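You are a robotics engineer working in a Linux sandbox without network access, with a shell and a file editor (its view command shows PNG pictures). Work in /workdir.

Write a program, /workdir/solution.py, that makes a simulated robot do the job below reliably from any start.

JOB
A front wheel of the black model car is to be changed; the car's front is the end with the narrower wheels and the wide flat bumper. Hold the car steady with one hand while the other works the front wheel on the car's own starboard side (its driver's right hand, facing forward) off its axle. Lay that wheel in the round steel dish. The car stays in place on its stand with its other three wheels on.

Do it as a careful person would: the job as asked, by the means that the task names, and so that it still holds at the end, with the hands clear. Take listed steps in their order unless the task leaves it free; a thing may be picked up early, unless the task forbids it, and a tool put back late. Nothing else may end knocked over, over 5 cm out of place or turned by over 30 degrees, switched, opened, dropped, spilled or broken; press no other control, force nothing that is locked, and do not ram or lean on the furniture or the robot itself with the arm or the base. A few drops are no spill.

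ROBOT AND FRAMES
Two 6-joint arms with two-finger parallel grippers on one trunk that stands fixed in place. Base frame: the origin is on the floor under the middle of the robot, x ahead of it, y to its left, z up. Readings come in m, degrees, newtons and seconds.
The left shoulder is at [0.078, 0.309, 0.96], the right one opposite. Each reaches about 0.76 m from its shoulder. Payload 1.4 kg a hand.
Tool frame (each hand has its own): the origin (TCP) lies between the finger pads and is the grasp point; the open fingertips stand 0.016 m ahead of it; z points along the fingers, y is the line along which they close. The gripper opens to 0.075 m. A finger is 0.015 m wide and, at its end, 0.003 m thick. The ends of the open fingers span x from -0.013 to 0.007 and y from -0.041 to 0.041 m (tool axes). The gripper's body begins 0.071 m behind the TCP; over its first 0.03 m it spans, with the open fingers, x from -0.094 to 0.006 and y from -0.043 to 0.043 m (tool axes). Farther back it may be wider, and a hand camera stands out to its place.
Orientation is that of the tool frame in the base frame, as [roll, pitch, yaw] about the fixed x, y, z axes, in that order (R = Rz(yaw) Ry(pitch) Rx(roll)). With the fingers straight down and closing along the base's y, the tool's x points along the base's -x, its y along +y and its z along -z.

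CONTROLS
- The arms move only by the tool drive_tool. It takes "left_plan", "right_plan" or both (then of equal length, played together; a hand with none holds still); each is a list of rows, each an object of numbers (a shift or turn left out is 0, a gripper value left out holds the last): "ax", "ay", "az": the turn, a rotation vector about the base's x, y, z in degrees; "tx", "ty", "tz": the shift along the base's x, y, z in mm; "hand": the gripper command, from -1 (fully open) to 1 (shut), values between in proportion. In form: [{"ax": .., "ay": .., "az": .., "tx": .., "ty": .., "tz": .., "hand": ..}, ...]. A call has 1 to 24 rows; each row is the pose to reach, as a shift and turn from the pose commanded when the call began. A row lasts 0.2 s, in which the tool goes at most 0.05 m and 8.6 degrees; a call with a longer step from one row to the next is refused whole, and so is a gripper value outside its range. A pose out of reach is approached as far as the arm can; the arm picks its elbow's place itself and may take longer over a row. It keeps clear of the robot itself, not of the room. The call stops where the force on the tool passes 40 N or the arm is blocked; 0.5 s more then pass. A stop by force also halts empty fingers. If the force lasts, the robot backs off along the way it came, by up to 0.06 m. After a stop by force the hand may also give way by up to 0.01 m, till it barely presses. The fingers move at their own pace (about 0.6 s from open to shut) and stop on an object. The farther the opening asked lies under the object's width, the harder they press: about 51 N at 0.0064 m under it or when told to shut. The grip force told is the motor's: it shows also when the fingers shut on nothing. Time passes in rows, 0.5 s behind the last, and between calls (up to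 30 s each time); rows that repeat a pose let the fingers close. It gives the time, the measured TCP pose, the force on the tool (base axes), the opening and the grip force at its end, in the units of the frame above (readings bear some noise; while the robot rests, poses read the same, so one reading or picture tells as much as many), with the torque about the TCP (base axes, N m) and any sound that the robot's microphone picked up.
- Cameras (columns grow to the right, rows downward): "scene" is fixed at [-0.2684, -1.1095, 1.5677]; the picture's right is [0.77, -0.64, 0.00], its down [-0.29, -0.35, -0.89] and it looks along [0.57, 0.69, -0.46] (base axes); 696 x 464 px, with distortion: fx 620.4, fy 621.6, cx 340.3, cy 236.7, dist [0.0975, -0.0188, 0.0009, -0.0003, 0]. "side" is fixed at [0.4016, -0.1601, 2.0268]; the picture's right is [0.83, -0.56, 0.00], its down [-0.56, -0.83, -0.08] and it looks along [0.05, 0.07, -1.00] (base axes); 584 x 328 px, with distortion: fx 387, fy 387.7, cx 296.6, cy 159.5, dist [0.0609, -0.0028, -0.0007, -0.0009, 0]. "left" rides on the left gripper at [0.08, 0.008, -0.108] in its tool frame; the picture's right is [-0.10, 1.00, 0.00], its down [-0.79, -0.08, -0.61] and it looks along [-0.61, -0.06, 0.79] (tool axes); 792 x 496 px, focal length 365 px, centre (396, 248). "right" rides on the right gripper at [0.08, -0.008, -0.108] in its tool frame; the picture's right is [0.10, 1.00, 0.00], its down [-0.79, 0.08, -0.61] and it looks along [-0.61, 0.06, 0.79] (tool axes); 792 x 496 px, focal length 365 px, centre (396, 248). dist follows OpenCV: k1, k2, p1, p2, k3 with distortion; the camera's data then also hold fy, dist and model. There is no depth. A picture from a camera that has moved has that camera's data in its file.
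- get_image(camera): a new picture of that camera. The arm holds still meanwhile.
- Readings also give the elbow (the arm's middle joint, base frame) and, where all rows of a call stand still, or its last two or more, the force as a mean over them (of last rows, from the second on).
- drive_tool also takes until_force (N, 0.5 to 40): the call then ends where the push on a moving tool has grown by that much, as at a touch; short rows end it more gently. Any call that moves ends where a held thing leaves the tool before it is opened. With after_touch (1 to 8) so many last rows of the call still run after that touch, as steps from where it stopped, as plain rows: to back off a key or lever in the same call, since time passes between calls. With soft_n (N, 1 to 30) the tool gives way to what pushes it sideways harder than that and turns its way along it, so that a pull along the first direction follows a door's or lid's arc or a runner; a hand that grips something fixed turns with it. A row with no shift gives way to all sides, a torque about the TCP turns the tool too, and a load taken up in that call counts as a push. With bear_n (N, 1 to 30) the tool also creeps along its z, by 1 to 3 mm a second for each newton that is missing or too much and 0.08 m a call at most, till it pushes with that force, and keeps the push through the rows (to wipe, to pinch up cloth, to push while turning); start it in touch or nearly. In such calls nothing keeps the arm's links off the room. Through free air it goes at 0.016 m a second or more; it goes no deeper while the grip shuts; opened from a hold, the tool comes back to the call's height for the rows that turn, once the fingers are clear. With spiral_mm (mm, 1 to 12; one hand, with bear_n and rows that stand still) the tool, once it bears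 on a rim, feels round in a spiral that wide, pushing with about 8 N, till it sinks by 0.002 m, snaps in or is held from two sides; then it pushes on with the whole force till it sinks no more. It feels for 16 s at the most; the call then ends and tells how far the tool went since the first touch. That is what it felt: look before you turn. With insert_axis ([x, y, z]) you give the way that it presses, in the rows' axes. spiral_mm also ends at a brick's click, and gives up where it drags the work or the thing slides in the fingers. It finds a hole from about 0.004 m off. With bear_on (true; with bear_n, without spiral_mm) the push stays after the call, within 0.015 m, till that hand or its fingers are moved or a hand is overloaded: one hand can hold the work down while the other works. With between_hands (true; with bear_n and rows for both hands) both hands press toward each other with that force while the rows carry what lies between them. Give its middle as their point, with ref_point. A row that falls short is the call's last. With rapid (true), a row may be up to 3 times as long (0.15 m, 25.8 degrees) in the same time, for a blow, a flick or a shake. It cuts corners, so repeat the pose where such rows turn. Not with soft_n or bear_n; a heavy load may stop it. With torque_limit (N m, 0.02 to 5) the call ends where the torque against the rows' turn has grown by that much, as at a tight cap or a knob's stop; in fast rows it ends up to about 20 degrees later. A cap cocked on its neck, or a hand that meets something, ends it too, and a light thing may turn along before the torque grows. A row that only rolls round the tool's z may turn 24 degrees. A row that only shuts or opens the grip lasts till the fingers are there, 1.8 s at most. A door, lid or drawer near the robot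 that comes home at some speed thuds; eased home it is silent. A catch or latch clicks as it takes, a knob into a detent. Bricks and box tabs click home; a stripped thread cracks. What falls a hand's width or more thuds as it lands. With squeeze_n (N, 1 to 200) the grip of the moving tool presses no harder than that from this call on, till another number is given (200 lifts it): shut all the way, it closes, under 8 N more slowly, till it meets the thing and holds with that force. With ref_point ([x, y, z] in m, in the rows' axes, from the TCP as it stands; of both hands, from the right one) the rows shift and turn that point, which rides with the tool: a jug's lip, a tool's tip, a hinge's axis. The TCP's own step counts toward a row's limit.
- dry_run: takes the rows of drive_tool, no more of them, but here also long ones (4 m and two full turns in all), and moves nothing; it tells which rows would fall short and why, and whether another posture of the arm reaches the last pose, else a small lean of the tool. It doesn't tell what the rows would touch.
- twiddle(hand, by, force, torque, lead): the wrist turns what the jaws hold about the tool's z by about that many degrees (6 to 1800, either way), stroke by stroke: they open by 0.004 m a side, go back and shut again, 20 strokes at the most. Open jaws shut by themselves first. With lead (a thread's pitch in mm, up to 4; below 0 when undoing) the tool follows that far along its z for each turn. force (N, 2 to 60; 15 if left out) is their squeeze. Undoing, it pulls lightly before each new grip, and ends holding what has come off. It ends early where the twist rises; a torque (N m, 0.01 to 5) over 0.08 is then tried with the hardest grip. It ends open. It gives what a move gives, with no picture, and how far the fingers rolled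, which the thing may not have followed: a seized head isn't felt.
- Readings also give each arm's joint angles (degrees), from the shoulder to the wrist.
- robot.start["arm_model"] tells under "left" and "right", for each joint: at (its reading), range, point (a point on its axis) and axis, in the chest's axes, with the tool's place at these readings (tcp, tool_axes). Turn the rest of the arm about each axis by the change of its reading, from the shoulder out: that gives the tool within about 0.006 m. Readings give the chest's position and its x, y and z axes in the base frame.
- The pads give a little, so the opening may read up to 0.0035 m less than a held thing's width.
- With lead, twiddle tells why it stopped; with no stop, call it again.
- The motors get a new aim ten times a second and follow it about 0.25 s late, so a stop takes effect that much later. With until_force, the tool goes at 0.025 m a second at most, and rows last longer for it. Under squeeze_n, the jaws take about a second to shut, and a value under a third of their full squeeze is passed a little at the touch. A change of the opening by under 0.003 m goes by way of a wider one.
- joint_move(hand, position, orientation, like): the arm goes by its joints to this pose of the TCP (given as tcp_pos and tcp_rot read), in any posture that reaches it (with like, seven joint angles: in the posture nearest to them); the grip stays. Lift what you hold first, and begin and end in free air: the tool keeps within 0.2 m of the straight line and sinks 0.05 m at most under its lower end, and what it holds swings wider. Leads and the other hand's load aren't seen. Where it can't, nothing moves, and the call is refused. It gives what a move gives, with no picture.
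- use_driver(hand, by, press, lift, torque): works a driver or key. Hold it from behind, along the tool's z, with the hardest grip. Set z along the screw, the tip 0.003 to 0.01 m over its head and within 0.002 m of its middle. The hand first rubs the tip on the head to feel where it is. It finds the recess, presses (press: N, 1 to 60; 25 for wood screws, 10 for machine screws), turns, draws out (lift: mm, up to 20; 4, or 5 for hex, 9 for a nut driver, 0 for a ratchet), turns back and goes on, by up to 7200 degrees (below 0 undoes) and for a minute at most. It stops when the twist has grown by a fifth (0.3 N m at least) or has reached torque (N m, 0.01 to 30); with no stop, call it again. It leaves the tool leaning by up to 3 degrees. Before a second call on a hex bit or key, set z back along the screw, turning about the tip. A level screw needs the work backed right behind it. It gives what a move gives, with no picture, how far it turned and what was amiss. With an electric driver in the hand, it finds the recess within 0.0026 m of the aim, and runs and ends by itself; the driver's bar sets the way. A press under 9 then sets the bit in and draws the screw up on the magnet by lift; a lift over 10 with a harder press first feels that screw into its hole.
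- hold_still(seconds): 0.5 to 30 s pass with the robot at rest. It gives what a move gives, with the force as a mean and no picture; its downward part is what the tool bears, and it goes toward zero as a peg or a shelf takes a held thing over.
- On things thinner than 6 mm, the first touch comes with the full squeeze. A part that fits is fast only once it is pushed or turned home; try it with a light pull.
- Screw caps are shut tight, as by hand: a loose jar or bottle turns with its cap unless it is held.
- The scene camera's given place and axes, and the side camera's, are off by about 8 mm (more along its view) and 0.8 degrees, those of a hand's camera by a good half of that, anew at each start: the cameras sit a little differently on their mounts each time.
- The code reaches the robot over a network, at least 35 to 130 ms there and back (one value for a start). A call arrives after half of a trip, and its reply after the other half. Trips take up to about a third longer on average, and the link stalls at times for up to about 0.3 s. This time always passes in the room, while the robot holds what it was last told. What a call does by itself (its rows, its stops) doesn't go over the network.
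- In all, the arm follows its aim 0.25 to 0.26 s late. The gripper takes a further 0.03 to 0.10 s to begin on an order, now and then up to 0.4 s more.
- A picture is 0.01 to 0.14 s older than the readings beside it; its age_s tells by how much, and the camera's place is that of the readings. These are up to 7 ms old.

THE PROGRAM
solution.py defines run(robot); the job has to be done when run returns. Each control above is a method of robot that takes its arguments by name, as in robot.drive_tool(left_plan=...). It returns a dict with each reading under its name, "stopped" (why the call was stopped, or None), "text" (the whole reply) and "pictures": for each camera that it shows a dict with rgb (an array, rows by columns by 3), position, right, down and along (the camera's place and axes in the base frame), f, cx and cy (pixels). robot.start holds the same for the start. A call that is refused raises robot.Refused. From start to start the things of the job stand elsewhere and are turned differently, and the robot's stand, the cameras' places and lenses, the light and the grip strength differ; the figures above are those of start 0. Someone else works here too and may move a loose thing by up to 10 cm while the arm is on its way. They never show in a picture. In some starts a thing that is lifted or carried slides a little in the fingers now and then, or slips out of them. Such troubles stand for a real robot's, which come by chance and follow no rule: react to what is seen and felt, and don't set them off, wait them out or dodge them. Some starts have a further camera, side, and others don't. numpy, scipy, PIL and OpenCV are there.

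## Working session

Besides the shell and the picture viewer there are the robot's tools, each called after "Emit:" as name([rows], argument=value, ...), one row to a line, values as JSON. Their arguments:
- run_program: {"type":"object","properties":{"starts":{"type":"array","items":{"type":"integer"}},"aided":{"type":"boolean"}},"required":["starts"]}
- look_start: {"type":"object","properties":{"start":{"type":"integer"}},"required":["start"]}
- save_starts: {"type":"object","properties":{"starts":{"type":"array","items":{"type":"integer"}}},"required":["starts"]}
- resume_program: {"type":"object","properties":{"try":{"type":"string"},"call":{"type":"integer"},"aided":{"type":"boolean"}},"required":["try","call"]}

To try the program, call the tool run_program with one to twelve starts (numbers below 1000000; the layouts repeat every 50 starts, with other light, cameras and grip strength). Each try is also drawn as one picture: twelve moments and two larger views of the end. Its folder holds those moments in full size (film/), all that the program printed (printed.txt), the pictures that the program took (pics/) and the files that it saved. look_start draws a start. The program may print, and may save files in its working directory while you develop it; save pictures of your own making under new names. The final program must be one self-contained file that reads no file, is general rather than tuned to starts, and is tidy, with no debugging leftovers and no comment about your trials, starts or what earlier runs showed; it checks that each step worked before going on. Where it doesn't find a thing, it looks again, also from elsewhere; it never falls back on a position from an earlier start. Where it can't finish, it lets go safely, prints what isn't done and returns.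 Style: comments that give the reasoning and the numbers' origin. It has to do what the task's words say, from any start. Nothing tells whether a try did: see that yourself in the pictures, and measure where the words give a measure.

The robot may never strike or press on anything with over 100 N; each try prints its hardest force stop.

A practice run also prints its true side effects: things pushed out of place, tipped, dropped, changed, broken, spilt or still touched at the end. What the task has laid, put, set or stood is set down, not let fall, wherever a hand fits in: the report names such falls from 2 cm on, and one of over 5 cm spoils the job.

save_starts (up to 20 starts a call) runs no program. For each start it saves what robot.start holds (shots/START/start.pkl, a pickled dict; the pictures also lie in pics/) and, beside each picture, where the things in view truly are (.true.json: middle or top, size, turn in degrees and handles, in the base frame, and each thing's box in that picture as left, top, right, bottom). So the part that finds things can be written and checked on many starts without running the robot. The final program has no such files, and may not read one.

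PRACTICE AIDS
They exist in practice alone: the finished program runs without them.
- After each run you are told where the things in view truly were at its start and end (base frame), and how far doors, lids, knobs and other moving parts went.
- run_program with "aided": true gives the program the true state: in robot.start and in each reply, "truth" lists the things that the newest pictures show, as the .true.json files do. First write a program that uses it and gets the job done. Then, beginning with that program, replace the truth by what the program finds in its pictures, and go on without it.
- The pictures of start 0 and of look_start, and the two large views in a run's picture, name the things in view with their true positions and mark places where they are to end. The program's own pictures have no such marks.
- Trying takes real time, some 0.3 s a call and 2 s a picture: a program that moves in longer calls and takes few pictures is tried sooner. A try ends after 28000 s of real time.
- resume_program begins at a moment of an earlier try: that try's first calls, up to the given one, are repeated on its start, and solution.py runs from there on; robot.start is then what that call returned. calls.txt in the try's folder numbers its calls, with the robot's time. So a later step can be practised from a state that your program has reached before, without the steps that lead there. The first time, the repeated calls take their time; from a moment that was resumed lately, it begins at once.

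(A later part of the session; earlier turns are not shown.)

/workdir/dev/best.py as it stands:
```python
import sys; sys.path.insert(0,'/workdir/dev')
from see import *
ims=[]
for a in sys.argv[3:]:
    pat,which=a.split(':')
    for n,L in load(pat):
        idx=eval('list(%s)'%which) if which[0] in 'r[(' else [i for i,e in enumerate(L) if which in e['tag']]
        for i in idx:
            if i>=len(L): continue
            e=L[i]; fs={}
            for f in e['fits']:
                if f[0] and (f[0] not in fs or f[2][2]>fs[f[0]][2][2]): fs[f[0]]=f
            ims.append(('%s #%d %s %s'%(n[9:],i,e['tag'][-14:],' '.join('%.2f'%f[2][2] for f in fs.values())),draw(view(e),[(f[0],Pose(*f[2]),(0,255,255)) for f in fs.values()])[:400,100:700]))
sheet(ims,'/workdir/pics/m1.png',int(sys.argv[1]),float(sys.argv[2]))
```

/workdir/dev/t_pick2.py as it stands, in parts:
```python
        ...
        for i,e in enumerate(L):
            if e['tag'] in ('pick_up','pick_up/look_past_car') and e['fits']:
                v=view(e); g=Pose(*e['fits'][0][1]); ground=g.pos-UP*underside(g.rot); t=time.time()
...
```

Emit:
run_program(starts=[319,372,375,391], aided=true)

```text
start 319: the program ran to its end; ended at 145 s after 102 calls; force stops 0; side effects: none; picture: runs/053_start319/film.png
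truly, at the start (base frame, m): model car middle [0.584, 0.069, 0.936], turned -90.0 degrees; steel parts dish middle [0.578, -0.362, 0.871], turned 90.0 degrees; rear wheel middle [0.462, 0.244, 0.901], turned -86.0 degrees; right rear battery strap middle [0.493, 0.133, 0.896], turned -90.0 degrees; pack A connector middle [0.493, 0.084, 0.907], turned to -0.0 degrees (shut 0.0, open 40.0); front wheel middle [0.478, -0.047, 0.896], turned -86.0 degrees; right battery plug middle [0.494, 0.06, 0.907], turned 3.0 degrees; battery pack middle [0.488, 0.098, 0.9], turned -87.0 degrees; pliers middle [0.496, -0.177, 0.857], turned -153.0 degrees; pinion gear middle [0.523, 0.168, 0.91], turned to -0.0 degrees (shut 0.0, open 360.0); spur gear middle [0.518, 0.201, 0.906], turned to 0.0 degrees (shut 0.0, open 360.0); right front battery strap middle [0.499, 0.04, 0.895], turned -90.0 degrees; body clip middle [0.531, -0.096, 0.914], turned -65.0 degrees; pliers handle middle [0.489, -0.208, 0.858], turned to 0.0 degrees (shut 0.0, open 32.0); right body post middle [0.535, -0.095, 0.909], turned to -0.0 degrees (shut -90.0, open 90.0); cooling fan middle [0.572, 0.086, 0.916], turned to 0.0 degrees (shut 0.0, open 360.0)
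truly, at the end (base frame, m): model car middle [0.585, 0.069, 0.936], turned -90.0 degrees; right front axle middle [0.473, -0.048, 0.896], turned to 1.4 degrees (shut 0.0, open 360.0); steel parts dish middle [0.578, -0.362, 0.871], turned 90.0 degrees; rear wheel middle [0.462, 0.243, 0.901], turned -86.0 degrees; right rear battery strap middle [0.493, 0.132, 0.896], turned -90.0 degrees; pack A connector middle [0.493, 0.083, 0.907], turned to -0.0 degrees (shut 0.0, open 40.0); pinion gear middle [0.524, 0.167, 0.91], turned to 7.8 degrees (shut 0.0, open 360.0); spur gear middle [0.518, 0.201, 0.906], turned to -2.7 degrees (shut 0.0, open 360.0); right battery plug middle [0.495, 0.059, 0.907], turned 4.0 degrees; battery pack middle [0.489, 0.097, 0.9], turned -86.0 degrees; red battery lead middle [0.495, 0.028, 0.908]; right front battery strap middle [0.5, 0.039, 0.895], turned -90.0 degrees; black battery lead middle [0.501, 0.028, 0.909]; car power switch middle [0.541, 0.036, 0.915], slid to 0.0 (shut 0.0, open 0.004); cooling fan middle [0.573, 0.085, 0.916], turned to 0.0 degrees (shut 0.0, open 360.0); front wheel middle [0.577, -0.362, 0.881], turned 46.0 degrees
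truly, parts that move: pack A connector turns from 0 (shut) to 40 (open) degrees: -0 at the start, -0 to -0 on the way, -0 at the end; pinion gear turns from 0 (shut) to 360 (open) degrees: -0 at the start, -0 to 7.8 on the way, 7.8 at the end; spur gear turns from 0 (shut) to 360 (open) degrees: 0 at the start, -2.7 to 0 on the way, -2.7 at the end; pliers handle turns from 0 (shut) to 32 (open) degrees: 0 at the start, 0 to 0 on the way, 0 at the end; right body post turns from -90 (shut) to 90 (open) degrees: -0 at the start, -0 to -0 on the way, 0 at the end; cooling fan turns from 0 (shut) to 360 (open) degrees: 0 at the start, 0 to 0 on the way, 0 at the end; right front axle turns from 0 (shut) to 360 (open) degrees: -0 at the start, -0 to 1.5 on the way, 1.4 at the end; right rear axle turns from 0 (shut) to 360 (open) degrees: -0 at the start, -0 to -0 on the way, -0 at the end
drop 0 at 8 of 8
Setback: the wheel slipped out of the jaws.
The starboard front wheel is off the car and lies in the dish.

start 372: the program ran to its end; ended at 137 s after 100 calls; force stops 0; side effects: none; picture: runs/053_start372/film.png
truly, at the start (base frame, m): model car middle [0.584, 0.019, 0.936], turned -90.0 degrees; right front axle middle [0.472, -0.097, 0.896], turned to -0.0 degrees (shut 0.0, open 360.0); steel parts dish middle [0.553, -0.465, 0.871], turned -29.0 degrees; front wheel middle [0.478, -0.097, 0.896], turned -86.0 degrees; right steering knuckle middle [0.484, -0.097, 0.896], turned to 0.0 degrees (shut -14.0, open 14.0); right rear axle middle [0.458, 0.194, 0.901], turned to -0.0 degrees (shut 0.0, open 360.0); pliers middle [0.496, -0.227, 0.857], turned -153.0 degrees; rear wheel middle [0.462, 0.194, 0.901], turned -86.0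 degrees; body clip middle [0.531, -0.146, 0.914], turned -65.0 degrees; right body post middle [0.535, -0.145, 0.909], turned to -0.0 degrees (shut -90.0, open 90.0); red battery lead middle [0.494, -0.021, 0.908]; right rear battery strap middle [0.493, 0.083, 0.896], turned -90.0 degrees; black battery lead middle [0.5, -0.021, 0.909]; pliers handle middle [0.489, -0.258, 0.858], turned to 0.0 degrees (shut 0.0, open 32.0); pack A connector middle [0.493, 0.034, 0.907], turned to -0.0 degrees (shut 0.0, open 40.0); right front battery strap middle [0.499, -0.01, 0.895], turned -90.0 degrees
truly, at the end (base frame, m): model car middle [0.584, 0.019, 0.936], turned -90.0 degrees; right front axle middle [0.472, -0.098, 0.896], turned to -0.2 degrees (shut 0.0, open 360.0); steel parts dish middle [0.553, -0.465, 0.871], turned -29.0 degrees; rear wheel middle [0.462, 0.193, 0.901], turned -86.0 degrees; spur gear middle [0.518, 0.151, 0.906], turned to 0.4 degrees (shut 0.0, open 360.0); right rear battery strap middle [0.493, 0.082, 0.896], turned -90.0 degrees; pinion gear middle [0.523, 0.117, 0.91], turned to -1.3 degrees (shut 0.0, open 360.0); pack A connector middle [0.493, 0.034, 0.907], turned to -0.0 degrees (shut 0.0, open 40.0); battery pack middle [0.488, 0.047, 0.9], turned -86.0 degrees; right battery plug middle [0.494, 0.009, 0.907], turned 4.0 degrees; red battery lead middle [0.494, -0.022, 0.907]; right front battery strap middle [0.499, -0.011, 0.895], turned -90.0 degrees; black battery lead middle [0.5, -0.022, 0.909]; front wheel middle [0.55, -0.466, 0.881], turned 128.0 degrees; car power switch middle [0.54, -0.014, 0.915], slid to 0.0 (shut 0.0, open 0.004); pliers handle middle [0.489, -0.258, 0.858], turned to 0.0 degrees (shut 0.0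, open 32.0)
truly, parts that move: right front axle turns from 0 (shut) to 360 (open) degrees: -0 at the start, -0.2 to -0 on the way, -0.2 at the end; right steering knuckle turns from -14 (shut) to 14 (open) degrees: 0 at the start, 0 to 0.6 on the way, 0.6 at the end; right rear axle turns from 0 (shut) to 360 (open) degrees: -0 at the start, -0 to -0 on the way, -0 at the end; right body post turns from -90 (shut) to 90 (open) degrees: -0 at the start, -0 to -0 on the way, -0 at the end; pliers handle turns from 0 (shut) to 32 (open) degrees: 0 at the start, 0 to 0 on the way, 0 at the end; pack A connector turns from 0 (shut) to 40 (open) degrees: -0 at the start, -0 to -0 on the way, -0 at the end; spur gear turns from 0 (shut) to 360 (open) degrees: 0 at the start, 0 to 0.4 on the way, 0.4 at the end; pinion gear turns from 0 (shut) to 360 (open) degrees: -0 at the start, -1.3 to -0 on the way, -1.3 at the end
drop 1 at 12 of 17
Setback: the wheel slipped out of the jaws.
The starboard front wheel is off the car and lies in the dish.

start 375: the program ran to its end; ended at 82 s after 61 calls; force stops 0; side effects: none; picture: runs/053_start375/film.png
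truly, at the start (base frame, m): model car middle [0.534, 0.119, 0.936], turned -90.0 degrees; right front axle middle [0.422, 0.003, 0.896], turned to -0.0 degrees (shut 0.0, open 360.0); steel parts dish middle [0.474, -0.369, 0.871], turned 14.0 degrees; front wheel middle [0.428, 0.003, 0.896], turned -86.0 degrees; pliers middle [0.446, -0.127, 0.857], turned -153.0 degrees; body clip middle [0.481, -0.046, 0.914], turned -65.0 degrees; right body post middle [0.485, -0.045, 0.909], turned to -0.0 degrees (shut -90.0, open 90.0); pliers handle middle [0.439, -0.158, 0.858], turned to 0.0 degrees (shut 0.0, open 32.0); red battery lead middle [0.444, 0.079, 0.908]; black battery lead middle [0.45, 0.079, 0.909]; right front battery strap middle [0.449, 0.09, 0.895], turned -90.0 degrees; right battery plug middle [0.444, 0.11, 0.907], turned 3.0 degrees; rear wheel middle [0.412, 0.294, 0.901], turned -86.0 degrees; car power switch middle [0.49, 0.087, 0.915], slid to 0.0 (shut 0.0, open 0.004); pack A connector middle [0.443, 0.134, 0.907], turned to -0.0 degrees (shut 0.0, open 40.0); battery pack middle [0.438, 0.148, 0.9], turned -87.0 degrees
truly, at the end (base frame, m): model car middle [0.536, 0.118, 0.936], turned -90.0 degrees; right front axle middle [0.424, 0.001, 0.896], turned to 11.4 degrees (shut 0.0, open 360.0); steel parts dish middle [0.474, -0.369, 0.871], turned 13.0 degrees; pack A connector middle [0.444, 0.133, 0.907], turned to -0.0 degrees (shut 0.0, open 40.0); right rear battery strap middle [0.444, 0.181, 0.896], turned -90.0 degrees; right battery plug middle [0.446, 0.108, 0.907], turned 4.0 degrees; red battery lead middle [0.446, 0.077, 0.908]; black battery lead middle [0.452, 0.077, 0.909]; battery pack middle [0.439, 0.147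, 0.9], turned -86.0 degrees; right front battery strap middle [0.45, 0.088, 0.895], turned -90.0 degrees; pinion gear middle [0.474, 0.217, 0.91], turned to 65.9 degrees (shut 0.0, open 360.0); front wheel middle [0.479, -0.352, 0.899], turned 164.0 degrees; rear wheel middle [0.412, 0.292, 0.901], turned -86.0 degrees; spur gear middle [0.468, 0.25, 0.906], turned to -22.8 degrees (shut 0.0, open 360.0); car power switch middle [0.491, 0.086, 0.915], slid to 0.0 (shut 0.0, open 0.004); right steering knuckle middle [0.436, 0.002, 0.896], turned to -0.3 degrees (shut -14.0, open 14.0)
truly, parts that move: right front axle turns from 0 (shut) to 360 (open) degrees: -0 at the start, -0 to 11.8 on the way, 11.4 at the end; right body post turns from -90 (shut) to 90 (open) degrees: -0 at the start, -0 to -0 on the way, -0 at the end; pliers handle turns from 0 (shut) to 32 (open) degrees: 0 at the start, 0 to 0 on the way, 0 at the end; car power switch slides from 0 (shut) to 4 (open) mm: 0 at the start, 0 to 0 on the way, 0 at the end; pack A connector turns from 0 (shut) to 40 (open) degrees: -0 at the start, -0 to -0 on the way, -0 at the end; pinion gear turns from 0 (shut) to 360 (open) degrees: -0 at the start, -0 to 65.9 on the way, 65.9 at the end; spur gear turns from 0 (shut) to 360 (open) degrees: 0 at the start, -22.8 to 0 on the way, -22.8 at the end; cooling fan turns from 0 (shut) to 360 (open) degrees: 0 at the start, 0 to 0 on the way, 0 at the end
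drop 1 at 9 of 13
Setback: the wheel slipped out of the jaws.
The starboard front wheel is off the car and lies in the dish.

start 391: the program ran to its end; ended at 286 s after 230 calls; force stops 0; side effects: none; picture: runs/053_start391/film.png
truly, at the start (base frame, m): model car middle [0.634, 0.019, 0.936], turned -90.0 degrees; right front axle middle [0.522, -0.098, 0.896], turned to -0.0 degrees (shut 0.0, open 360.0); steel parts dish middle [0.655, -0.466, 0.871], turned 108.0 degrees; front wheel middle [0.528, -0.097, 0.896], turned -86.0 degrees; right steering knuckle middle [0.534, -0.097, 0.896], turned to 0.0 degrees (shut -14.0, open 14.0); pliers middle [0.546, -0.227, 0.857], turned -153.0 degrees; body clip middle [0.581, -0.146, 0.914], turned -65.0 degrees; pliers handle middle [0.539, -0.258, 0.858], turned to 0.0 degrees (shut 0.0, open 32.0); red battery lead middle [0.544, -0.021, 0.908]; right body post middle [0.585, -0.145, 0.909], turned to -0.0 degrees (shut -90.0, open 90.0); black battery lead middle [0.55, -0.021, 0.909]; right front battery strap middle [0.549, -0.01, 0.895], turned -90.0 degrees; right battery plug middle [0.544, 0.01, 0.907], turned 3.0 degrees; pack A connector middle [0.543, 0.034, 0.907], turned to -0.0 degrees (shut 0.0, open 40.0); battery pack middle [0.538, 0.048, 0.9], turned -87.0 degrees; right rear axle middle [0.508, 0.194, 0.901], turned to -0.0 degrees (shut 0.0, open 360.0)
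truly, at the end (base frame, m): model car middle [0.637, 0.02, 0.936], turned -88.0 degrees; right front axle middle [0.528, -0.1, 0.896], turned to 7.0 degrees (shut 0.0, open 360.0); steel parts dish middle [0.655, -0.466, 0.871], turned 108.0 degrees; rear wheel middle [0.509, 0.191, 0.901], turned -85.0 degrees; right rear battery strap middle [0.543, 0.08, 0.896], turned -88.0 degrees; spur gear middle [0.566, 0.15, 0.906], turned to -13.9 degrees (shut 0.0, open 360.0); pinion gear middle [0.573, 0.117, 0.91], turned to 40.2 degrees (shut 0.0, open 360.0); pack A connector middle [0.545, 0.032, 0.907], turned to -0.0 degrees (shut 0.0, open 40.0); battery pack middle [0.539, 0.046, 0.9], turned -85.0 degrees; right battery plug middle [0.547, 0.007, 0.907], turned 5.0 degrees; red battery lead middle [0.548, -0.023, 0.908]; right front battery strap middle [0.552, -0.012, 0.895], turned -88.0 degrees; black battery lead middle [0.554, -0.023, 0.909]; pliers handle middle [0.537, -0.257, 0.858], turned to -0.0 degrees (shut 0.0, open 32.0); pliers middle [0.544, -0.226, 0.857], turned -151.0 degrees; car power switch middle [0.593, -0.014, 0.915], slid to 0.0 (shut 0.0, open 0.004)
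truly, parts that move: right front axle turns from 0 (shut) to 360 (open) degrees: -0 at the start, -0 to 7 on the way, 7 at the end; right steering knuckle turns from -14 (shut) to 14 (open) degrees: 0 at the start, -0.1 to 0.5 on the way, 0.5 at the end; pliers handle turns from 0 (shut) to 32 (open) degrees: 0 at the start, 0 to 0 on the way, -0 at the end; right body post turns from -90 (shut) to 90 (open) degrees: -0 at the start, -0 to -0 on the way, -0 at the end; pack A connector turns from 0 (shut) to 40 (open) degrees: -0 at the start, -0 to -0 on the way, -0 at the end; right rear axle turns from 0 (shut) to 360 (open) degrees: -0 at the start, -0 to -0 on the way, -0 at the end; spur gear turns from 0 (shut) to 360 (open) degrees: 0 at the start, -13.9 to 0 on the way, -13.9 at the end; pinion gear turns from 0 (shut) to 360 (open) degrees: -0 at the start, -0 to 40.2 on the way, 40.2 at the end
drop 0 at 5 of 7
Setback: the wheel slipped out of the jaws.
Setback: a finger pushes the wheel ahead of it.
Setback: a finger pushes the wheel ahead of it.
!! 214.2 right lay_in_dish/sight_dish/bring_over/travel [] stopped in row 8 (right hand): the held thing left the tool; the commanded pose is now the measured one None
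Setback: the right arm was stopped: stopped in row 8 (right hand): the held thing left the tool; the commanded pose is now the measured one.
The starboard front wheel is off the car and lies in the dish.
```

```bash
cd /workdir; grep -B14 "held thing" runs/053_start391/notes.txt | sed -E 's/pick_up\///; s/ q\[[^]]*\]//' | cut -c1-140 | head -16; python dev/best.py 6 0.42 '053_start391:pick_up/grip'
```

```text
203.0 r grip_wheel/sight/settle/nudge d[-3, -1, 1] -> [0.6933, -0.2116, 0.8867] F[12.7, 0.2, 0.7] w0.0750 
203.8 r grip_wheel/sight/settle/nudge d[-2, -1, 1] -> [0.692, -0.2122, 0.8863] F[8.3, 0.4, 0.9] w0.0750 
204.5 r grip_wheel/sight/settle/nudge d[-1, 0, 1] -> [0.6905, -0.2126, 0.8863] F[7.1, 1.1, -0.2] w0.0750 
205.3 r grip_wheel/sight/settle/nudge d[0, 0, 1] -> [0.6903, -0.2127, 0.8863] F[5.6, -0.3, 0.3] w0.0750 
    #37 grip_wheel/sight LOOSE_WHEEL [ 0.7031 -0.2198  0.8784] 0.85 d[ 4. -0.  1.] r[ -4.3   2.5 118.5]
206.3 r grip_wheel/sight/settle/travel d[5, -1, 3] -> [0.6899, -0.213, 0.8961] F[3.5, 0.0, 1.0] w0.0750 
207.1 r grip_wheel/sight/settle/nudge d[3, 0, -4] -> [0.6922, -0.2133, 0.8927] F[-11.9, -0.8, -0.5] w0.0750 
207.8 r grip_wheel/sight/settle/nudge d[2, 0, -2] -> [0.6944, -0.2134, 0.8897] F[-12.6, -1.3, -0.4] w0.0750 
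    #38 grip_wheel/sight LOOSE_WHEEL [ 0.7084 -0.2193  0.8774] 0.83 d[ 5.  0. -1.] r[ -4.2   0.  116.1]
209.0 r grip_wheel/sight/settle/travel d[6, 1, -1] -> [0.699, -0.2127, 0.8881] F[-14.5, -2.1, -0.2] w0.0750 
    #39 grip_wheel/sight LOOSE_WHEEL [ 0.7094 -0.2197  0.8774] 0.78 d[ 1. -0. -0.] r[ -5.   -0.5 117.2]
210.6 r grip_wheel/grip d[0, 0, 0] -> [0.6992, -0.2122, 0.8875] F[-0.7, -1.0, 0.3] w0.0695 
212.1 r withdraw/back_out/travel d[-24, -14, 70] -> [0.6764, -0.2248, 0.9439] F[5.9, 0.6, -1.4] w0.0695 
214.2 r lay_in_dish/sight_dish/bring_over/travel d[-64, -232, 26] -> [0.6417, -0.3607, 0.9634] F[5.3, 0.1, 1.6] w0.0000 
!! [] stopped in row 8 (right hand): the held thing left the tool; the commanded pose is now the measured one
```

View /workdir/pics/m1.png

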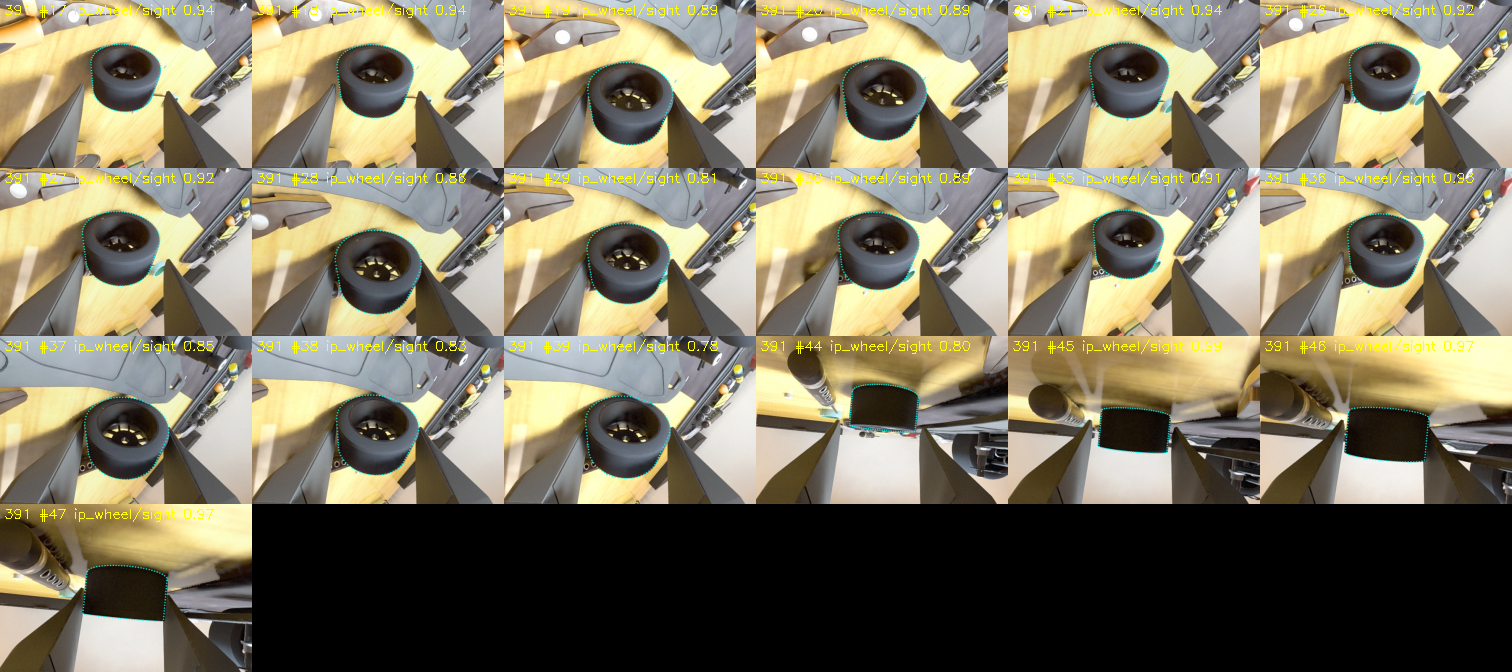

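```bash
cd /workdir && grep -n "ATTEMPTS" dev/main.py && wc -l dev/main.py && sed -n 1,200p dev/main.py
```

```text
790:ATTEMPTS = 5
870:    for _ in range(ATTEMPTS):
882 dev/main.py
"""Take the starboard front wheel off the model car and lay it in the steel dish.

The left hand presses the car onto its stand while the right hand grips the tyre
across its diameter, pulls it off along the axle and lays it flat in the dish.

The arms' readings are off by up to a few centimetres, differently in each posture,
and the open jaws clear the tyre by only 3 mm a side. So each hand finds its target
with its own camera, and again at every step as it closes in: camera and fingers
share the error, which then cancels.

Units are metres, degrees and newtons.
"""
import itertools
from collections import namedtuple

import cv2
import numpy as np
from scipy import ndimage
from scipy.optimize import least_squares
from scipy.spatial.transform import Rotation


class Setback(Exception):
    """A step did not work; the text says how."""


# ------------------------------------------------------------------ geometry

X, Y, UP = np.eye(3)
ORIGIN = np.zeros(3)


class Pose(namedtuple('Pose', 'pos rot score', defaults=[0.0])):
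    """Where a thing is; score tells how well its outline was seen there (0 to 1)."""

    def at(self, points):
        """The thing's own points in the outer frame."""
        return self.pos + np.asarray(points) @ self.rot.T

    def carry(self, inner):
        """A pose that is given in this frame, in the outer frame."""
        return Pose(self.at(inner.pos), self.rot @ inner.rot)

    def relate(self, outer):
        """A pose that is given in the outer frame, in this frame."""
        return Pose((outer.pos - self.pos) @ self.rot, self.rot.T @ outer.rot)


def turn(vector):
    return Rotation.from_rotvec(vector, degrees=True).as_matrix()


def rotvec(rot):
    return Rotation.from_matrix(rot).as_rotvec(degrees=True)


def heading(vector):
    return np.degrees(np.arctan2(vector[1], vector[0]))


def level_distance(one, other):
    return np.linalg.norm((one.pos - other.pos)[:2])


def pointing(pitch, yaw=0.0, roll=0.0):
    """A tool raised from straight down by pitch, toward yaw, and rolled about its fingers."""
    return turn(UP * yaw) @ turn(Y * (180 - pitch)) @ turn(UP * roll)


def box(xs, ys, zs):
    return np.array(list(itertools.product(xs, ys, zs)), float)


def rings(radius, *xs):
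    """Circles round the x axis; two of them span a cylinder."""
    angles = np.linspace(0, 2 * np.pi, 48, endpoint=False)
    return np.array([(x, radius * np.cos(a), radius * np.sin(a)) for x in xs for a in angles])


# -------------------------------------------------------------------- models
# A model is a list of convex parts: (corner points, tint, probes along the outline).
# A tint weighs log red, green and blue such that the part exceeds its surroundings
# by 1 or more. Only differences across an outline count, so exposure and colour cast
# drop out. The sizes are the things' own, measured in pictures from several sides.

BLACK = np.float32([-2, 0, 0])  # bench, floor and wall are all rich in red
GREEN = np.float32([-2, 2, 0])
ORANGE = np.float32([2, 0, -2])
STEEL = np.float32([0, -3, 3])  # grey on a yellow bench

# A front wheel, x along the axle and inboard. Off the ground, light shows through its spokes.
WHEEL_RADIUS, WHEEL_HALF = 0.0345, 0.0175
TYRE = rings(WHEEL_RADIUS, -WHEEL_HALF, WHEEL_HALF)
LOOSE_WHEEL = [(TYRE, BLACK, 90)]
WHEEL = LOOSE_WHEEL + [(rings(0.023, -0.016), -BLACK, 60)]
LYING = [turn(Y * 90)]
STANDING = [turn(UP * yaw) for yaw in range(0, 180, 45)]
LEANING = [turn(UP * yaw) @ turn(Y * 45) for yaw in range(0, 360, 60)]

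# The car, from the middle of its starboard front wheel: x to port, y aft, z up.
# The bumper and the narrow and wide wheels tell which end is which.
STRAPS = np.array([[0.0295, 0.085, 0.019], [0.0295, 0.178, 0.019]])
STRAP = np.vstack([box((-0.0245, 0.0245), (-0.008, 0.008), (0,)),
                   box((-0.0325,), (-0.008, 0.008), (-0.014,))])
SLEEVE = np.vstack([box((0.065,), (0.053, 0.059), (0.022, 0.032)),
                    box((0.091,), (0.054, 0.060), (0.026, 0.036))])
BUMPER = box((-0.0165, 0.2195), (-0.09, -0.054), (-0.015,))
PORT_HOLLOW = rings(0.0257, 0.175) + [0, 0.008, 0.017]
REAR_TYRE = rings(0.036, -0.032, 0.032) + [0.004, 0.291, 0.005]
NOSE = [(PORT_HOLLOW, BLACK, 25), (STRAP + STRAPS[0], GREEN, 30), (SLEEVE, ORANGE, 30),
        (TYRE, BLACK, 50)]
CAR = NOSE + [(STRAP + STRAPS[1], GREEN, 30), (REAR_TYRE, BLACK, 50), (BUMPER, STEEL, 30)]
# All of the car behind its bumper, down to the bench.
CHASSIS = box((0.01, 0.23), (-0.06, 0.36), (-0.046, 0.03))
# Where to hold: near the line of the pull, and clear of the switch and the leads. It is
# the middle of the 16 mm ledge along the top deck's near edge; farther in, fingertips skid.
DECK = np.array([0.070, 0.029, 0.017])

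# The dish, from the middle of its rim.
DISH_RADIUS, DISH_DEPTH, DISH_HEIGHT = 0.073, 0.0285, 0.042
DISH = [(rings(DISH_RADIUS, 0)[:, ::-1], STEEL, 80)]

# The hand, in the tool frame; the finger is given from its pad outward.
TIP = UP * 0.016
FINGER = np.array([(0.004, -0.001, 0.018), (0.004, 0.003, 0.018),
                   (0.004, 0.025, -0.06), (-0.09, -0.001, -0.06)])
PALM = box((-0.09, 0.004), (-0.06, 0.06), (-0.061, -0.09))
# The middle of a held wheel. The pads widen toward -x, so there the tyre is 13 mm from their
# edge. They overlap it by 25 mm: a firm hold, but too little to wedge between open jaws.
HOLD = np.array([-0.008, 0, 0.008])


def underside(rot):
    """From the middle of a wheel that is turned so, down to its lowest point."""
    upright = abs(rot[2, 0])
    return WHEEL_HALF * upright + WHEEL_RADIUS * np.sqrt(max(0, 1 - upright ** 2))


# -------------------------------------------------------------------- vision

def sample(image, pixels):
    return cv2.remap(image, pixels.astype(np.float32), None, cv2.INTER_LINEAR,
                     borderMode=cv2.BORDER_REPLICATE)


class View:
    """A hand camera's picture, in which models are found by their outlines."""

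    def __init__(self, picture, mount):
        axes = np.array([picture['right'], picture['down'], picture['along']], float).T
        self.axes = Rotation.from_matrix(axes).as_matrix()
        self.pos = np.array(picture['position']) + self.axes @ mount
        self.focal, self.centre = picture['f'], np.array([picture['cx'], picture['cy']])
        # The blur and the added 8 keep the grain in black parts from counting as contrast.
        self.log = np.log(cv2.GaussianBlur(np.float32(picture['rgb']), (0, 0), 0.8) + 8)
        self.clear = np.zeros(self.log.shape[:2], np.float32)
        self.clear[2:-2, 2:-2] = 1

    def project(self, points):
        local = (points - self.pos) @ self.axes
        return local[..., :2] / np.maximum(local[..., 2:], 0.01) * self.focal + self.centre

    def ray(self, pixel):
        return self.axes @ np.r_[(pixel - self.centre) / self.focal, 1]

    def hide(self, points):
        """Ignore what lies behind this solid."""
        cv2.fillConvexPoly(self.clear, cv2.convexHull(np.int32(self.project(points))), 0)

    def darkness(self, point):
        return cv2.getRectSubPix(self.log @ BLACK, (15, 15), self.project(point)).mean()

    def outline(self, corners, pose, count):
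        """Evenly spaced points on a part's outline, and their outward normals in the picture."""
        pixels = self.project(pose.at(corners))
        hull = cv2.convexHull(np.float32(pixels), returnPoints=False)[:, 0]
        after = np.roll(hull, -1)
        sides = pixels[after] - pixels[hull]
        lengths = np.linalg.norm(sides, axis=1) + 1e-9
        ends = np.cumsum(lengths)
        marks = (np.arange(count) + 0.5) * ends[-1] / count
        i = np.searchsorted(ends, marks)
        rest = ((ends[i] - marks) / lengths[i])[:, None]
        points = corners[hull[i]] * rest + corners[after[i]] * (1 - rest)
        return points, sides[i, ::-1] * [1, -1] / lengths[i, None]

    def match(self, model, pose, moves, gap):
        """For each move (shift, turn) of the pose: the mean contrast between gap pixels
        inside and outside the model's outlines, and the share of them that is in view."""
        pivot = np.mean([corners.mean(0) for corners, _, _ in model], axis=0)
        turns = (turn(moves[:, 3:]) @ pose.rot).transpose(0, 2, 1)
        contrast, seen = [], []
        for corners, tint, count in model:
            points, normals = self.outline(corners, pose, count)
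            pixels = self.project(pose.at(pivot) + moves[:, None, :3] + (points - pivot) @ turns)
            image = cv2.GaussianBlur(self.log @ tint, (0, 0), gap / 2.5)
            step = sample(image, pixels - gap * normals) - sample(image, pixels + gap * normals)
            seen.append(sample(self.clear, pixels))
            contrast.append(np.tanh(step) * seen[-1])
        return np.hstack(contrast).mean(1), np.hstack(seen).mean(1)
```

```bash
cd /workdir && sed -n 200,560p dev/main.py
```

```text
        return np.hstack(contrast).mean(1), np.hstack(seen).mean(1)

    def refine(self, model, pose, shift, angle):
        """Fit a model that is within about shift and angle of the pose. Each round draws
        poses round the best of the last, and looks at a narrower band along the outline."""
        random = np.random.default_rng(0)
        pivot = np.mean([corners.mean(0) for corners, _, _ in model], axis=0)
        spread = np.r_[np.broadcast_to(shift, 3), np.broadcast_to(angle, 3)]
        widest = 0.6 * np.max(shift) * self.focal / np.linalg.norm(pose.at(pivot) - self.pos)
        scatter, drift = np.eye(6), np.zeros(6)
        for gap in np.geomspace(max(widest, 2), 1.5, 12):
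            draws = random.multivariate_normal(np.zeros(6), scatter, 500)
            contrast, _ = self.match(model, pose, draws * spread, gap)
            # A slight pull toward the guess settles what the picture leaves open.
            best = draws[np.argsort(0.01 * ((draws + drift) ** 2).sum(1) - contrast)[:40]]
            scatter = 0.25 * scatter + 0.75 * best.T @ best / len(best)
            drift += best.mean(0)
            move = best.mean(0) * spread
            rot = turn(move[3:]) @ pose.rot
            pose = Pose(pose.at(pivot) + move[:3] - rot @ pivot, rot)
        contrast, seen = self.match(model, pose, np.zeros((1, 6)), 2.5)
        # Up to half of the outline may be hidden without lowering the score.
        return pose._replace(score=contrast[0] / max(seen[0], 0.5))

    def search(self, model, pose, span, angle):
        """Find a model anywhere within span of the pose: refine the likeliest few places."""
        count = 20000
        span = np.broadcast_to(span, 3)
        moves = np.zeros((count, 6))
        moves[:, :3] = np.random.default_rng(0).uniform(-span, span, (count, 3))
        pitch = max(0.005, np.cbrt(np.prod(2 * span) / count))
        gap = 0.6 * pitch * self.focal / np.linalg.norm(pose.pos - self.pos)
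        contrast, _ = self.match(model, pose, moves, gap)
        fits = []
        for _ in range(3):
            shift = moves[contrast.argmax(), :3]
            fits.append(self.refine(model, Pose(pose.pos + shift, pose.rot), pitch, angle))
            contrast[np.linalg.norm(moves[:, :3] - shift, axis=1) < 3 * pitch] = -1
        return likeliest(fits)

    def travelled(self, earlier, point, direction):
        """How far what was at the point in an earlier view has moved along a direction."""
        size = np.array([121, 81])
        patch = cv2.getRectSubPix(earlier.log, size, earlier.project(point))
        corner = cv2.minMaxLoc(cv2.matchTemplate(self.log, patch, cv2.TM_CCOEFF_NORMED))[3]
        per_metre = (self.project(point + direction * 0.01) - self.project(point)) / 0.01
        return (corner + size // 2 - self.project(point)) @ per_metre / (per_metre @ per_metre)


def likeliest(fits):
    return max(fits, key=lambda fit: fit.score, default=Pose(ORIGIN, np.eye(3)))


def spot_car(view):
    """Take each pair of green patches for the battery straps, and fit the whole car to it."""
    green = ndimage.binary_opening(view.log @ GREEN > 0.8, iterations=2)
    labels, _ = ndimage.label(ndimage.binary_closing(green, iterations=3))
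    largest = np.argsort(-np.bincount(labels.ravel())[1:])[:4] + 1
    rays = [view.ray(np.argwhere(labels == label).mean(0)[::-1]) for label in largest]
    rays = [ray / -ray[2] for ray in rays if ray[2] < 0]
    fits = []
    for front, rear in itertools.permutations(rays, 2):
        # Both straps lie at one height, so their known spacing gives the distance.
        drop = np.linalg.norm(STRAPS[1] - STRAPS[0]) / np.linalg.norm(rear - front)
        if 0.12 < drop < 0.5:
            rot = turn(UP * (heading(rear - front) - 90))
            guess = Pose(view.pos + front * drop - rot @ STRAPS[0], rot)
            fits.append(view.refine(CAR, view.refine(CAR, guess, 0.015, (3, 3, 6)), 0.006, 3))
    return likeliest(fits)


def spot_wheel(view, ground, span, ways, angle):
    """The likeliest wheel that rests on a level surface within span of this point,
    turned to within about angle of one of these ways."""
    return likeliest(view.search(LOOSE_WHEEL, Pose(ground + UP * underside(rot), rot), span, angle)
                     for rot in ways)


# ---------------------------------------------------------------------- arms

# N m per radian, from how far each joint gives under a push. The wrist is the soft part.
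STIFFNESS = np.array([80.0, 80.0, 80.0, 10.0, 10.0, 10.0])
OPEN, SHUT = -1, 1


def ramp(change, step):
    """Split a move (shift, turn) into rows; 6 degrees a row keeps under the limit of 8.6."""
    rows = max(1, np.linalg.norm(change[:3]) / step, np.linalg.norm(change[3:]) / 6)
    return np.linspace(0, 1, int(np.ceil(rows)) + 1)[1:, None] * change


def difference(start, end):
    return np.r_[end.pos - start.pos, rotvec(end.rot @ start.rot.T)]


class Arm:
    """One arm with its gripper and camera. Both arms share the newest readings, and the
    leans: for each hand that presses on something, how far its command lies beyond it."""

    def __init__(self, robot, side, readings, leans):
        self.robot, self.side, self.readings, self.leans = robot, side, readings, leans
        model = robot.start['arm_model'][side]
        chest = Pose(np.array(robot.start['chest position']), np.eye(3))
        self.live = [i for i, axis in enumerate(model['axis']) if np.any(axis)]
        axes = np.array(model['axis'], float)[self.live]
        self.axes = axes / np.linalg.norm(axes, axis=1)[:, None]
        self.pivots = chest.at(model['point'])[self.live]
        self.zero = np.array(model['at'])[self.live]
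        tool_axes = Rotation.from_matrix(np.transpose(model['tool_axes'])).as_matrix()
        self.zero_tool = chest.carry(Pose(model['tcp'], tool_axes))
        # The command runs ahead of the soft joints, so plans leave room before the
        # joints' stops, and more before the straight elbow, where the readings go astray.
        self.low, self.high = np.array(model['range'], float)[self.live].T + [[6], [-6]]
        self.low[2] = 40
        self.mount = ORIGIN  # the camera's offset from its given place, in its own axes
        self.held = None     # the wheel's pose in the tool frame while it is gripped
        self.way_out = []    # tool poses that lead back into free air, the nearest last
        self.heard = ''      # the sounds during the last move

    @property
    def tool(self):
        rot = Rotation.from_euler('xyz', self.readings[self.side + '_tcp_rot'], degrees=True)
        return Pose(np.array(self.readings[self.side + '_tcp_pos']), rot.as_matrix())

    @property
    def joints(self):
        return np.array(self.readings[self.side + '_joint angles'])[self.live]

    @property
    def width(self):
        return self.readings[self.side + '_width']

    def bearing(self, point):
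        return heading(point - self.pivots[0])

    def tool_at(self, joints):
        link = Pose(ORIGIN, np.eye(3))
        for pivot, rot in zip(self.pivots, turn(self.axes * (joints - self.zero)[:, None])):
            link = link.carry(Pose(pivot - rot @ pivot, rot))
        return link.carry(self.zero_tool)

    def posture(self, target, rot, point, start, weights=1.0):
        """Joints that put a point of the tool on the target, as near to rot as reach allows."""
        def miss(joints):
            tool = self.tool_at(joints)
            return np.r_[(tool.at(point) - target) * 5000, rotvec(tool.rot @ rot.T) * weights]
        start = np.clip(start, self.low + 1, self.high - 1)
        return least_squares(miss, start, bounds=(self.low, self.high)).x

    def reachable(self, target, rot, point=ORIGIN, weights=1.0):
        return self.tool_at(self.posture(target, rot, point, self.joints, weights)).rot

    def drive(self, changes, **hand):
        """Play rows of (shift, turn), each counted from the present command."""
        rows = [dict(zip(('tx', 'ty', 'tz', 'ax', 'ay', 'az'),
                         np.r_[change[:3] * 1000, change[3:]].tolist()), **hand)
                for change in changes]
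        try:
            reply = self.robot.drive_tool(**{self.side + '_plan': rows})
        except self.robot.Refused as why:
            raise Setback(f'a move of the {self.side} arm was refused: {why}') from why
        self.readings.update(reply)
        self.heard = str(reply.get('heard', ''))
        if reply['stopped']:
            self.leans.clear()  # a stop puts both hands' commands back on their tools
            raise Setback(f'the {self.side} arm was stopped: {reply["stopped"]}')

    def travel(self, target, rot, point=ORIGIN, step=0.03):
        """Take a point of the tool straight to the target, through reachable poses only."""
        tool, joints = self.tool, self.joints
        here = Pose(tool.at(point), tool.rot)
        path = ramp(difference(here, Pose(target, self.reachable(target, rot, point))), step)
        rows = []
        for change in path[:24]:
            joints = self.posture(here.pos + change[:3], turn(change[3:]) @ here.rot, point, joints)
            rows.append(difference(tool, self.tool_at(joints)))
        self.drive(rows)
        if len(path) > 24:
            self.travel(target, rot, point, step)

    def nudge(self, shift):
        self.drive(ramp(np.r_[shift, ORIGIN], 0.01))

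    def settle(self, target, rot, tolerance):
        """Travel slowly, then work off what friction has left, short of overshooting.
        The nudges add up to 2 cm at most, so that an obstacle is only pressed lightly."""
        self.travel(target, rot, step=0.012)
        miss, nudges = target - self.tool.pos, []
        while np.linalg.norm(miss) > tolerance and len(nudges) < 4:
            nudges.append(miss * min(0.7, 0.005 / np.linalg.norm(miss)))
            self.nudge(nudges[-1])
            miss = target - self.tool.pos
        if np.linalg.norm(miss) > 0.005:  # more than friction leaves: stop pressing
            self.nudge(-miss - sum(nudges))

    def grip(self, command):
        self.drive(np.zeros((3, 6)), hand=command)

    def press(self, force):
        """Have the fingertips, which rest on something, push with this force: command
        each joint ahead by what it gives under the load. From 0.1 rad (5.7 degrees) on
        the arm may count as blocked, so the force is cut down to stay below that."""
        joints = self.joints
        levers = np.array([self.tool_at(joints + d).at(TIP) - self.tool_at(joints - d).at(TIP)
                           for d in np.eye(6) / 2]) / np.radians(1)
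        give = np.degrees(levers @ force / STIFFNESS)
        give /= max(1, np.abs(give).max() / 5.6)
        lean = difference(self.tool_at(joints), self.tool_at(joints + give))
        self.drive(ramp(lean - self.leans.get(self.side, 0), 0.012))
        self.leans[self.side] = lean

    def back_out(self):
        if self.side in self.leans:
            self.drive(ramp(-self.leans.pop(self.side), 0.012))
        while self.way_out:
            pose = self.way_out.pop()
            self.travel(pose.pos, pose.rot, step=0.02)

    def look(self):
        """A new picture, without what the hand covers."""
        view = View(self.robot.get_image(camera=self.side)['pictures'][self.side], self.mount)
        finger = FINGER + Y * self.width / 2
        for solid in (finger, finger * [1, -1, 1], PALM):
            view.hide(self.tool.at(solid))
        return view

    def stand_by(self, y, yaw, pitch=27):
        """Go to a place high before the bench; at this pitch the camera overlooks it."""
        self.travel(np.array([0.33, y, 1.11]), pointing(pitch, yaw))


# ------------------------------------------------------------- looking round

# Scores from which a fit is believed. They are lower where black parts lie behind the
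# thing, so that less of its outline shows.
CAR_SEEN, WHEEL_SEEN, WHEEL_IN_DISH, WHEEL_IN_HAND = 0.32, 0.38, 0.46, 0.5
DISH_SEEN, LOOSE_WHEEL_SEEN, LOOSE_WHEEL_NEAR = 0.58, 0.5, 0.7

# Places (y, yaw) to look from, in turn: the left arm's for the car, the right's for the dish.
CAR_LOOKOUTS = [(0.16, -12), (0.26, -30), (0.22, 10)]
DISH_LOOKOUTS = [(-0.40, -5), (-0.20, 5), (-0.46, -25), (-0.30, -30)]


def calibrate(arm, y):
    """Find where the camera sits on its mount, from the open fingertips against the wall."""
    arm.grip(OPEN)
    for pitch in (62, 72, 54):
        arm.stand_by(y, 0, pitch)
        view = arm.look()
        grey = np.exp(view.log).mean(2)
        across, misses = [], []
        for tip in arm.tool.at(box((0.003,), (-0.0385, 0.0385), (0.016,))):
            corner = np.int32(view.project(tip)) - 50
            patch = grey[corner[1]:corner[1] + 110, corner[0]:corner[0] + 100]
            labels, _ = ndimage.label(patch < 0.5 * np.percentile(patch, 75))
            # The finger comes up from below, and is the darkest thing there.
            rows, columns = np.nonzero(labels == labels[60:].flat[patch[60:].argmin()])
            ray = view.ray(corner + [columns[rows <= rows.min() + 3].mean(), rows.min()])
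            across.append(np.eye(3) - np.outer(ray, ray) / (ray @ ray))
            misses.append(across[-1] @ (tip - view.pos))
        across, misses = np.vstack(across), np.concatenate(misses)
        offset = np.linalg.lstsq(across, misses, rcond=None)[0]
        # One shift of the camera puts both rays through their tips only if both are right.
        if np.linalg.norm(across @ offset - misses) < 0.002 and np.linalg.norm(offset) < 0.035:
            arm.mount = arm.mount + offset @ view.axes
            return
    raise Setback(f'the {arm.side} camera cannot make out its fingertips')


def believed(fit, least, name):
    if fit.score < least:
        raise Setback(f'{name} is not to be seen')
    return fit


def find_car(arm):
    fits = []
    for lookout in CAR_LOOKOUTS:
        arm.stand_by(*lookout)
        fits.append(spot_car(arm.look()))
        if fits[-1].score > 0.43:  # more than a car fitted back to front can score
            break
    return believed(likeliest(fits), CAR_SEEN, 'the car')


def find_car_again(arm, car):
    """Find the car that the other arm has seen; the two may read it 6 cm apart."""
    for aside, yaw in ((0.06, 25), (0.13, 40), (0.0, 15)):
        arm.stand_by(car.pos[1] - aside, yaw, 33)
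        view = arm.look()
        rough = view.search(CAR, car, 0.06, 3)
        # A picture tells the distance least well, so try nearer and farther too.
        ray = rough.at(STRAPS[0]) - view.pos
        seen = likeliest(view.refine(CAR, Pose(rough.pos + ray * share, rough.rot), 0.012, 3)
                         for share in (-0.15, 0, 0.15, 0.3))
        if seen.score > CAR_SEEN:
            return seen
    raise Setback('the car is not to be seen')


def find_dish(arm, height):
    """Search the bench for a rim at about this height. Returns the dish and the picture."""
    for y, yaw in DISH_LOOKOUTS:
        arm.stand_by(y, yaw)
        view = arm.look()
        ahead = np.r_[arm.tool.pos[:2], height] + turn(UP * yaw) @ X * 0.27
        dish = view.search(DISH, Pose(ahead, np.eye(3)), (0.22, 0.28, 0.045), (2, 2, 0))
        if dish.score > DISH_SEEN:
            return dish, view
    raise Setback('the dish is not to be seen')


# ------------------------------------------------------- taking the wheel off

def face_wheel(arm, wheel):
    """Bring the open hand before the wheel. Returns the wheel and the hand's orientation."""
    axle = wheel.rot @ X
    # Nearly along the axle, and twisted about it so that the hand's body leans away
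    # from the other hand.
    rot = turn(axle * 34) @ pointing(76, heading(axle))
    # The gap of 6 cm to the fingertips covers the error of a look from afar.
    before = wheel.pos - axle * 0.092
    for place in (before + UP * 0.13, before):
        arm.travel(place, rot)
        arm.way_out.append(Pose(place, rot))
    found = believed(arm.look().search(WHEEL, wheel, 0.06, 2), WHEEL_SEEN, 'the wheel')
    arm.way_out[-1] = Pose(found.pos - axle * 0.07, rot)
    arm.settle(found.pos - axle * 0.06, rot, 0.003)
    found = arm.look().refine(WHEEL, wheel._replace(pos=found.pos), 0.005, 2)
    return wheel._replace(pos=believed(found, WHEEL_SEEN, 'the wheel').pos), rot


def touch_deck(arm, car):
    """Rest the shut fingertips on the front deck. Returns the car as this hand sees it,
    and the turn by which the wheel is steered, which shows best from above."""
    # The pitch keeps the wide fingers off the shock tower, and grows where reach demands.
    # With less roll the camera would meet the battery, with more the body the other hand.
    rot = pointing(32, arm.bearing(car.at(DECK)), 38)
    rot = arm.reachable(car.at(DECK) + UP * 0.02, rot, TIP)
    arm.grip(SHUT)
    for back, above, span in ((0.09, 0.04, 0.05), (0.025, 0.025, 0.015)):
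        arm.travel(car.at(DECK) - rot @ UP * back + UP * above, rot, TIP)
        arm.way_out.append(Pose(arm.tool.pos + UP * 0.02, rot))
        view = arm.look()
        car = believed(view.search(NOSE, car, span, 3), CAR_SEEN, 'the car')
    wheel = view.refine(LOOSE_WHEEL, car, 0.005, (2, 2, 10))
    believed(wheel, LOOSE_WHEEL_SEEN, 'the wheel')
    arm.travel(car.at(DECK) + UP * 0.015, rot, TIP, 0.01)
    arm.travel(car.at(DECK) - UP * 0.003, rot, TIP, 0.005)
    press_deck(arm, car, -UP * 5)
    return car, turn(UP * heading(car.relate(wheel).rot @ X))


def press_deck(arm, car, force):
    """Push, and make sure that it is the deck that bears the fingertips: the command lies
    several centimetres deep, so beside the deck they would sink, and on a fitting stay high."""
    arm.press(force)
    miss = (arm.tool.at(TIP) - car.at(DECK)) @ car.rot
    if np.any(np.abs(miss) > (0.03, 0.02, 0.014)):
        raise Setback('the left hand does not rest on the deck')
```

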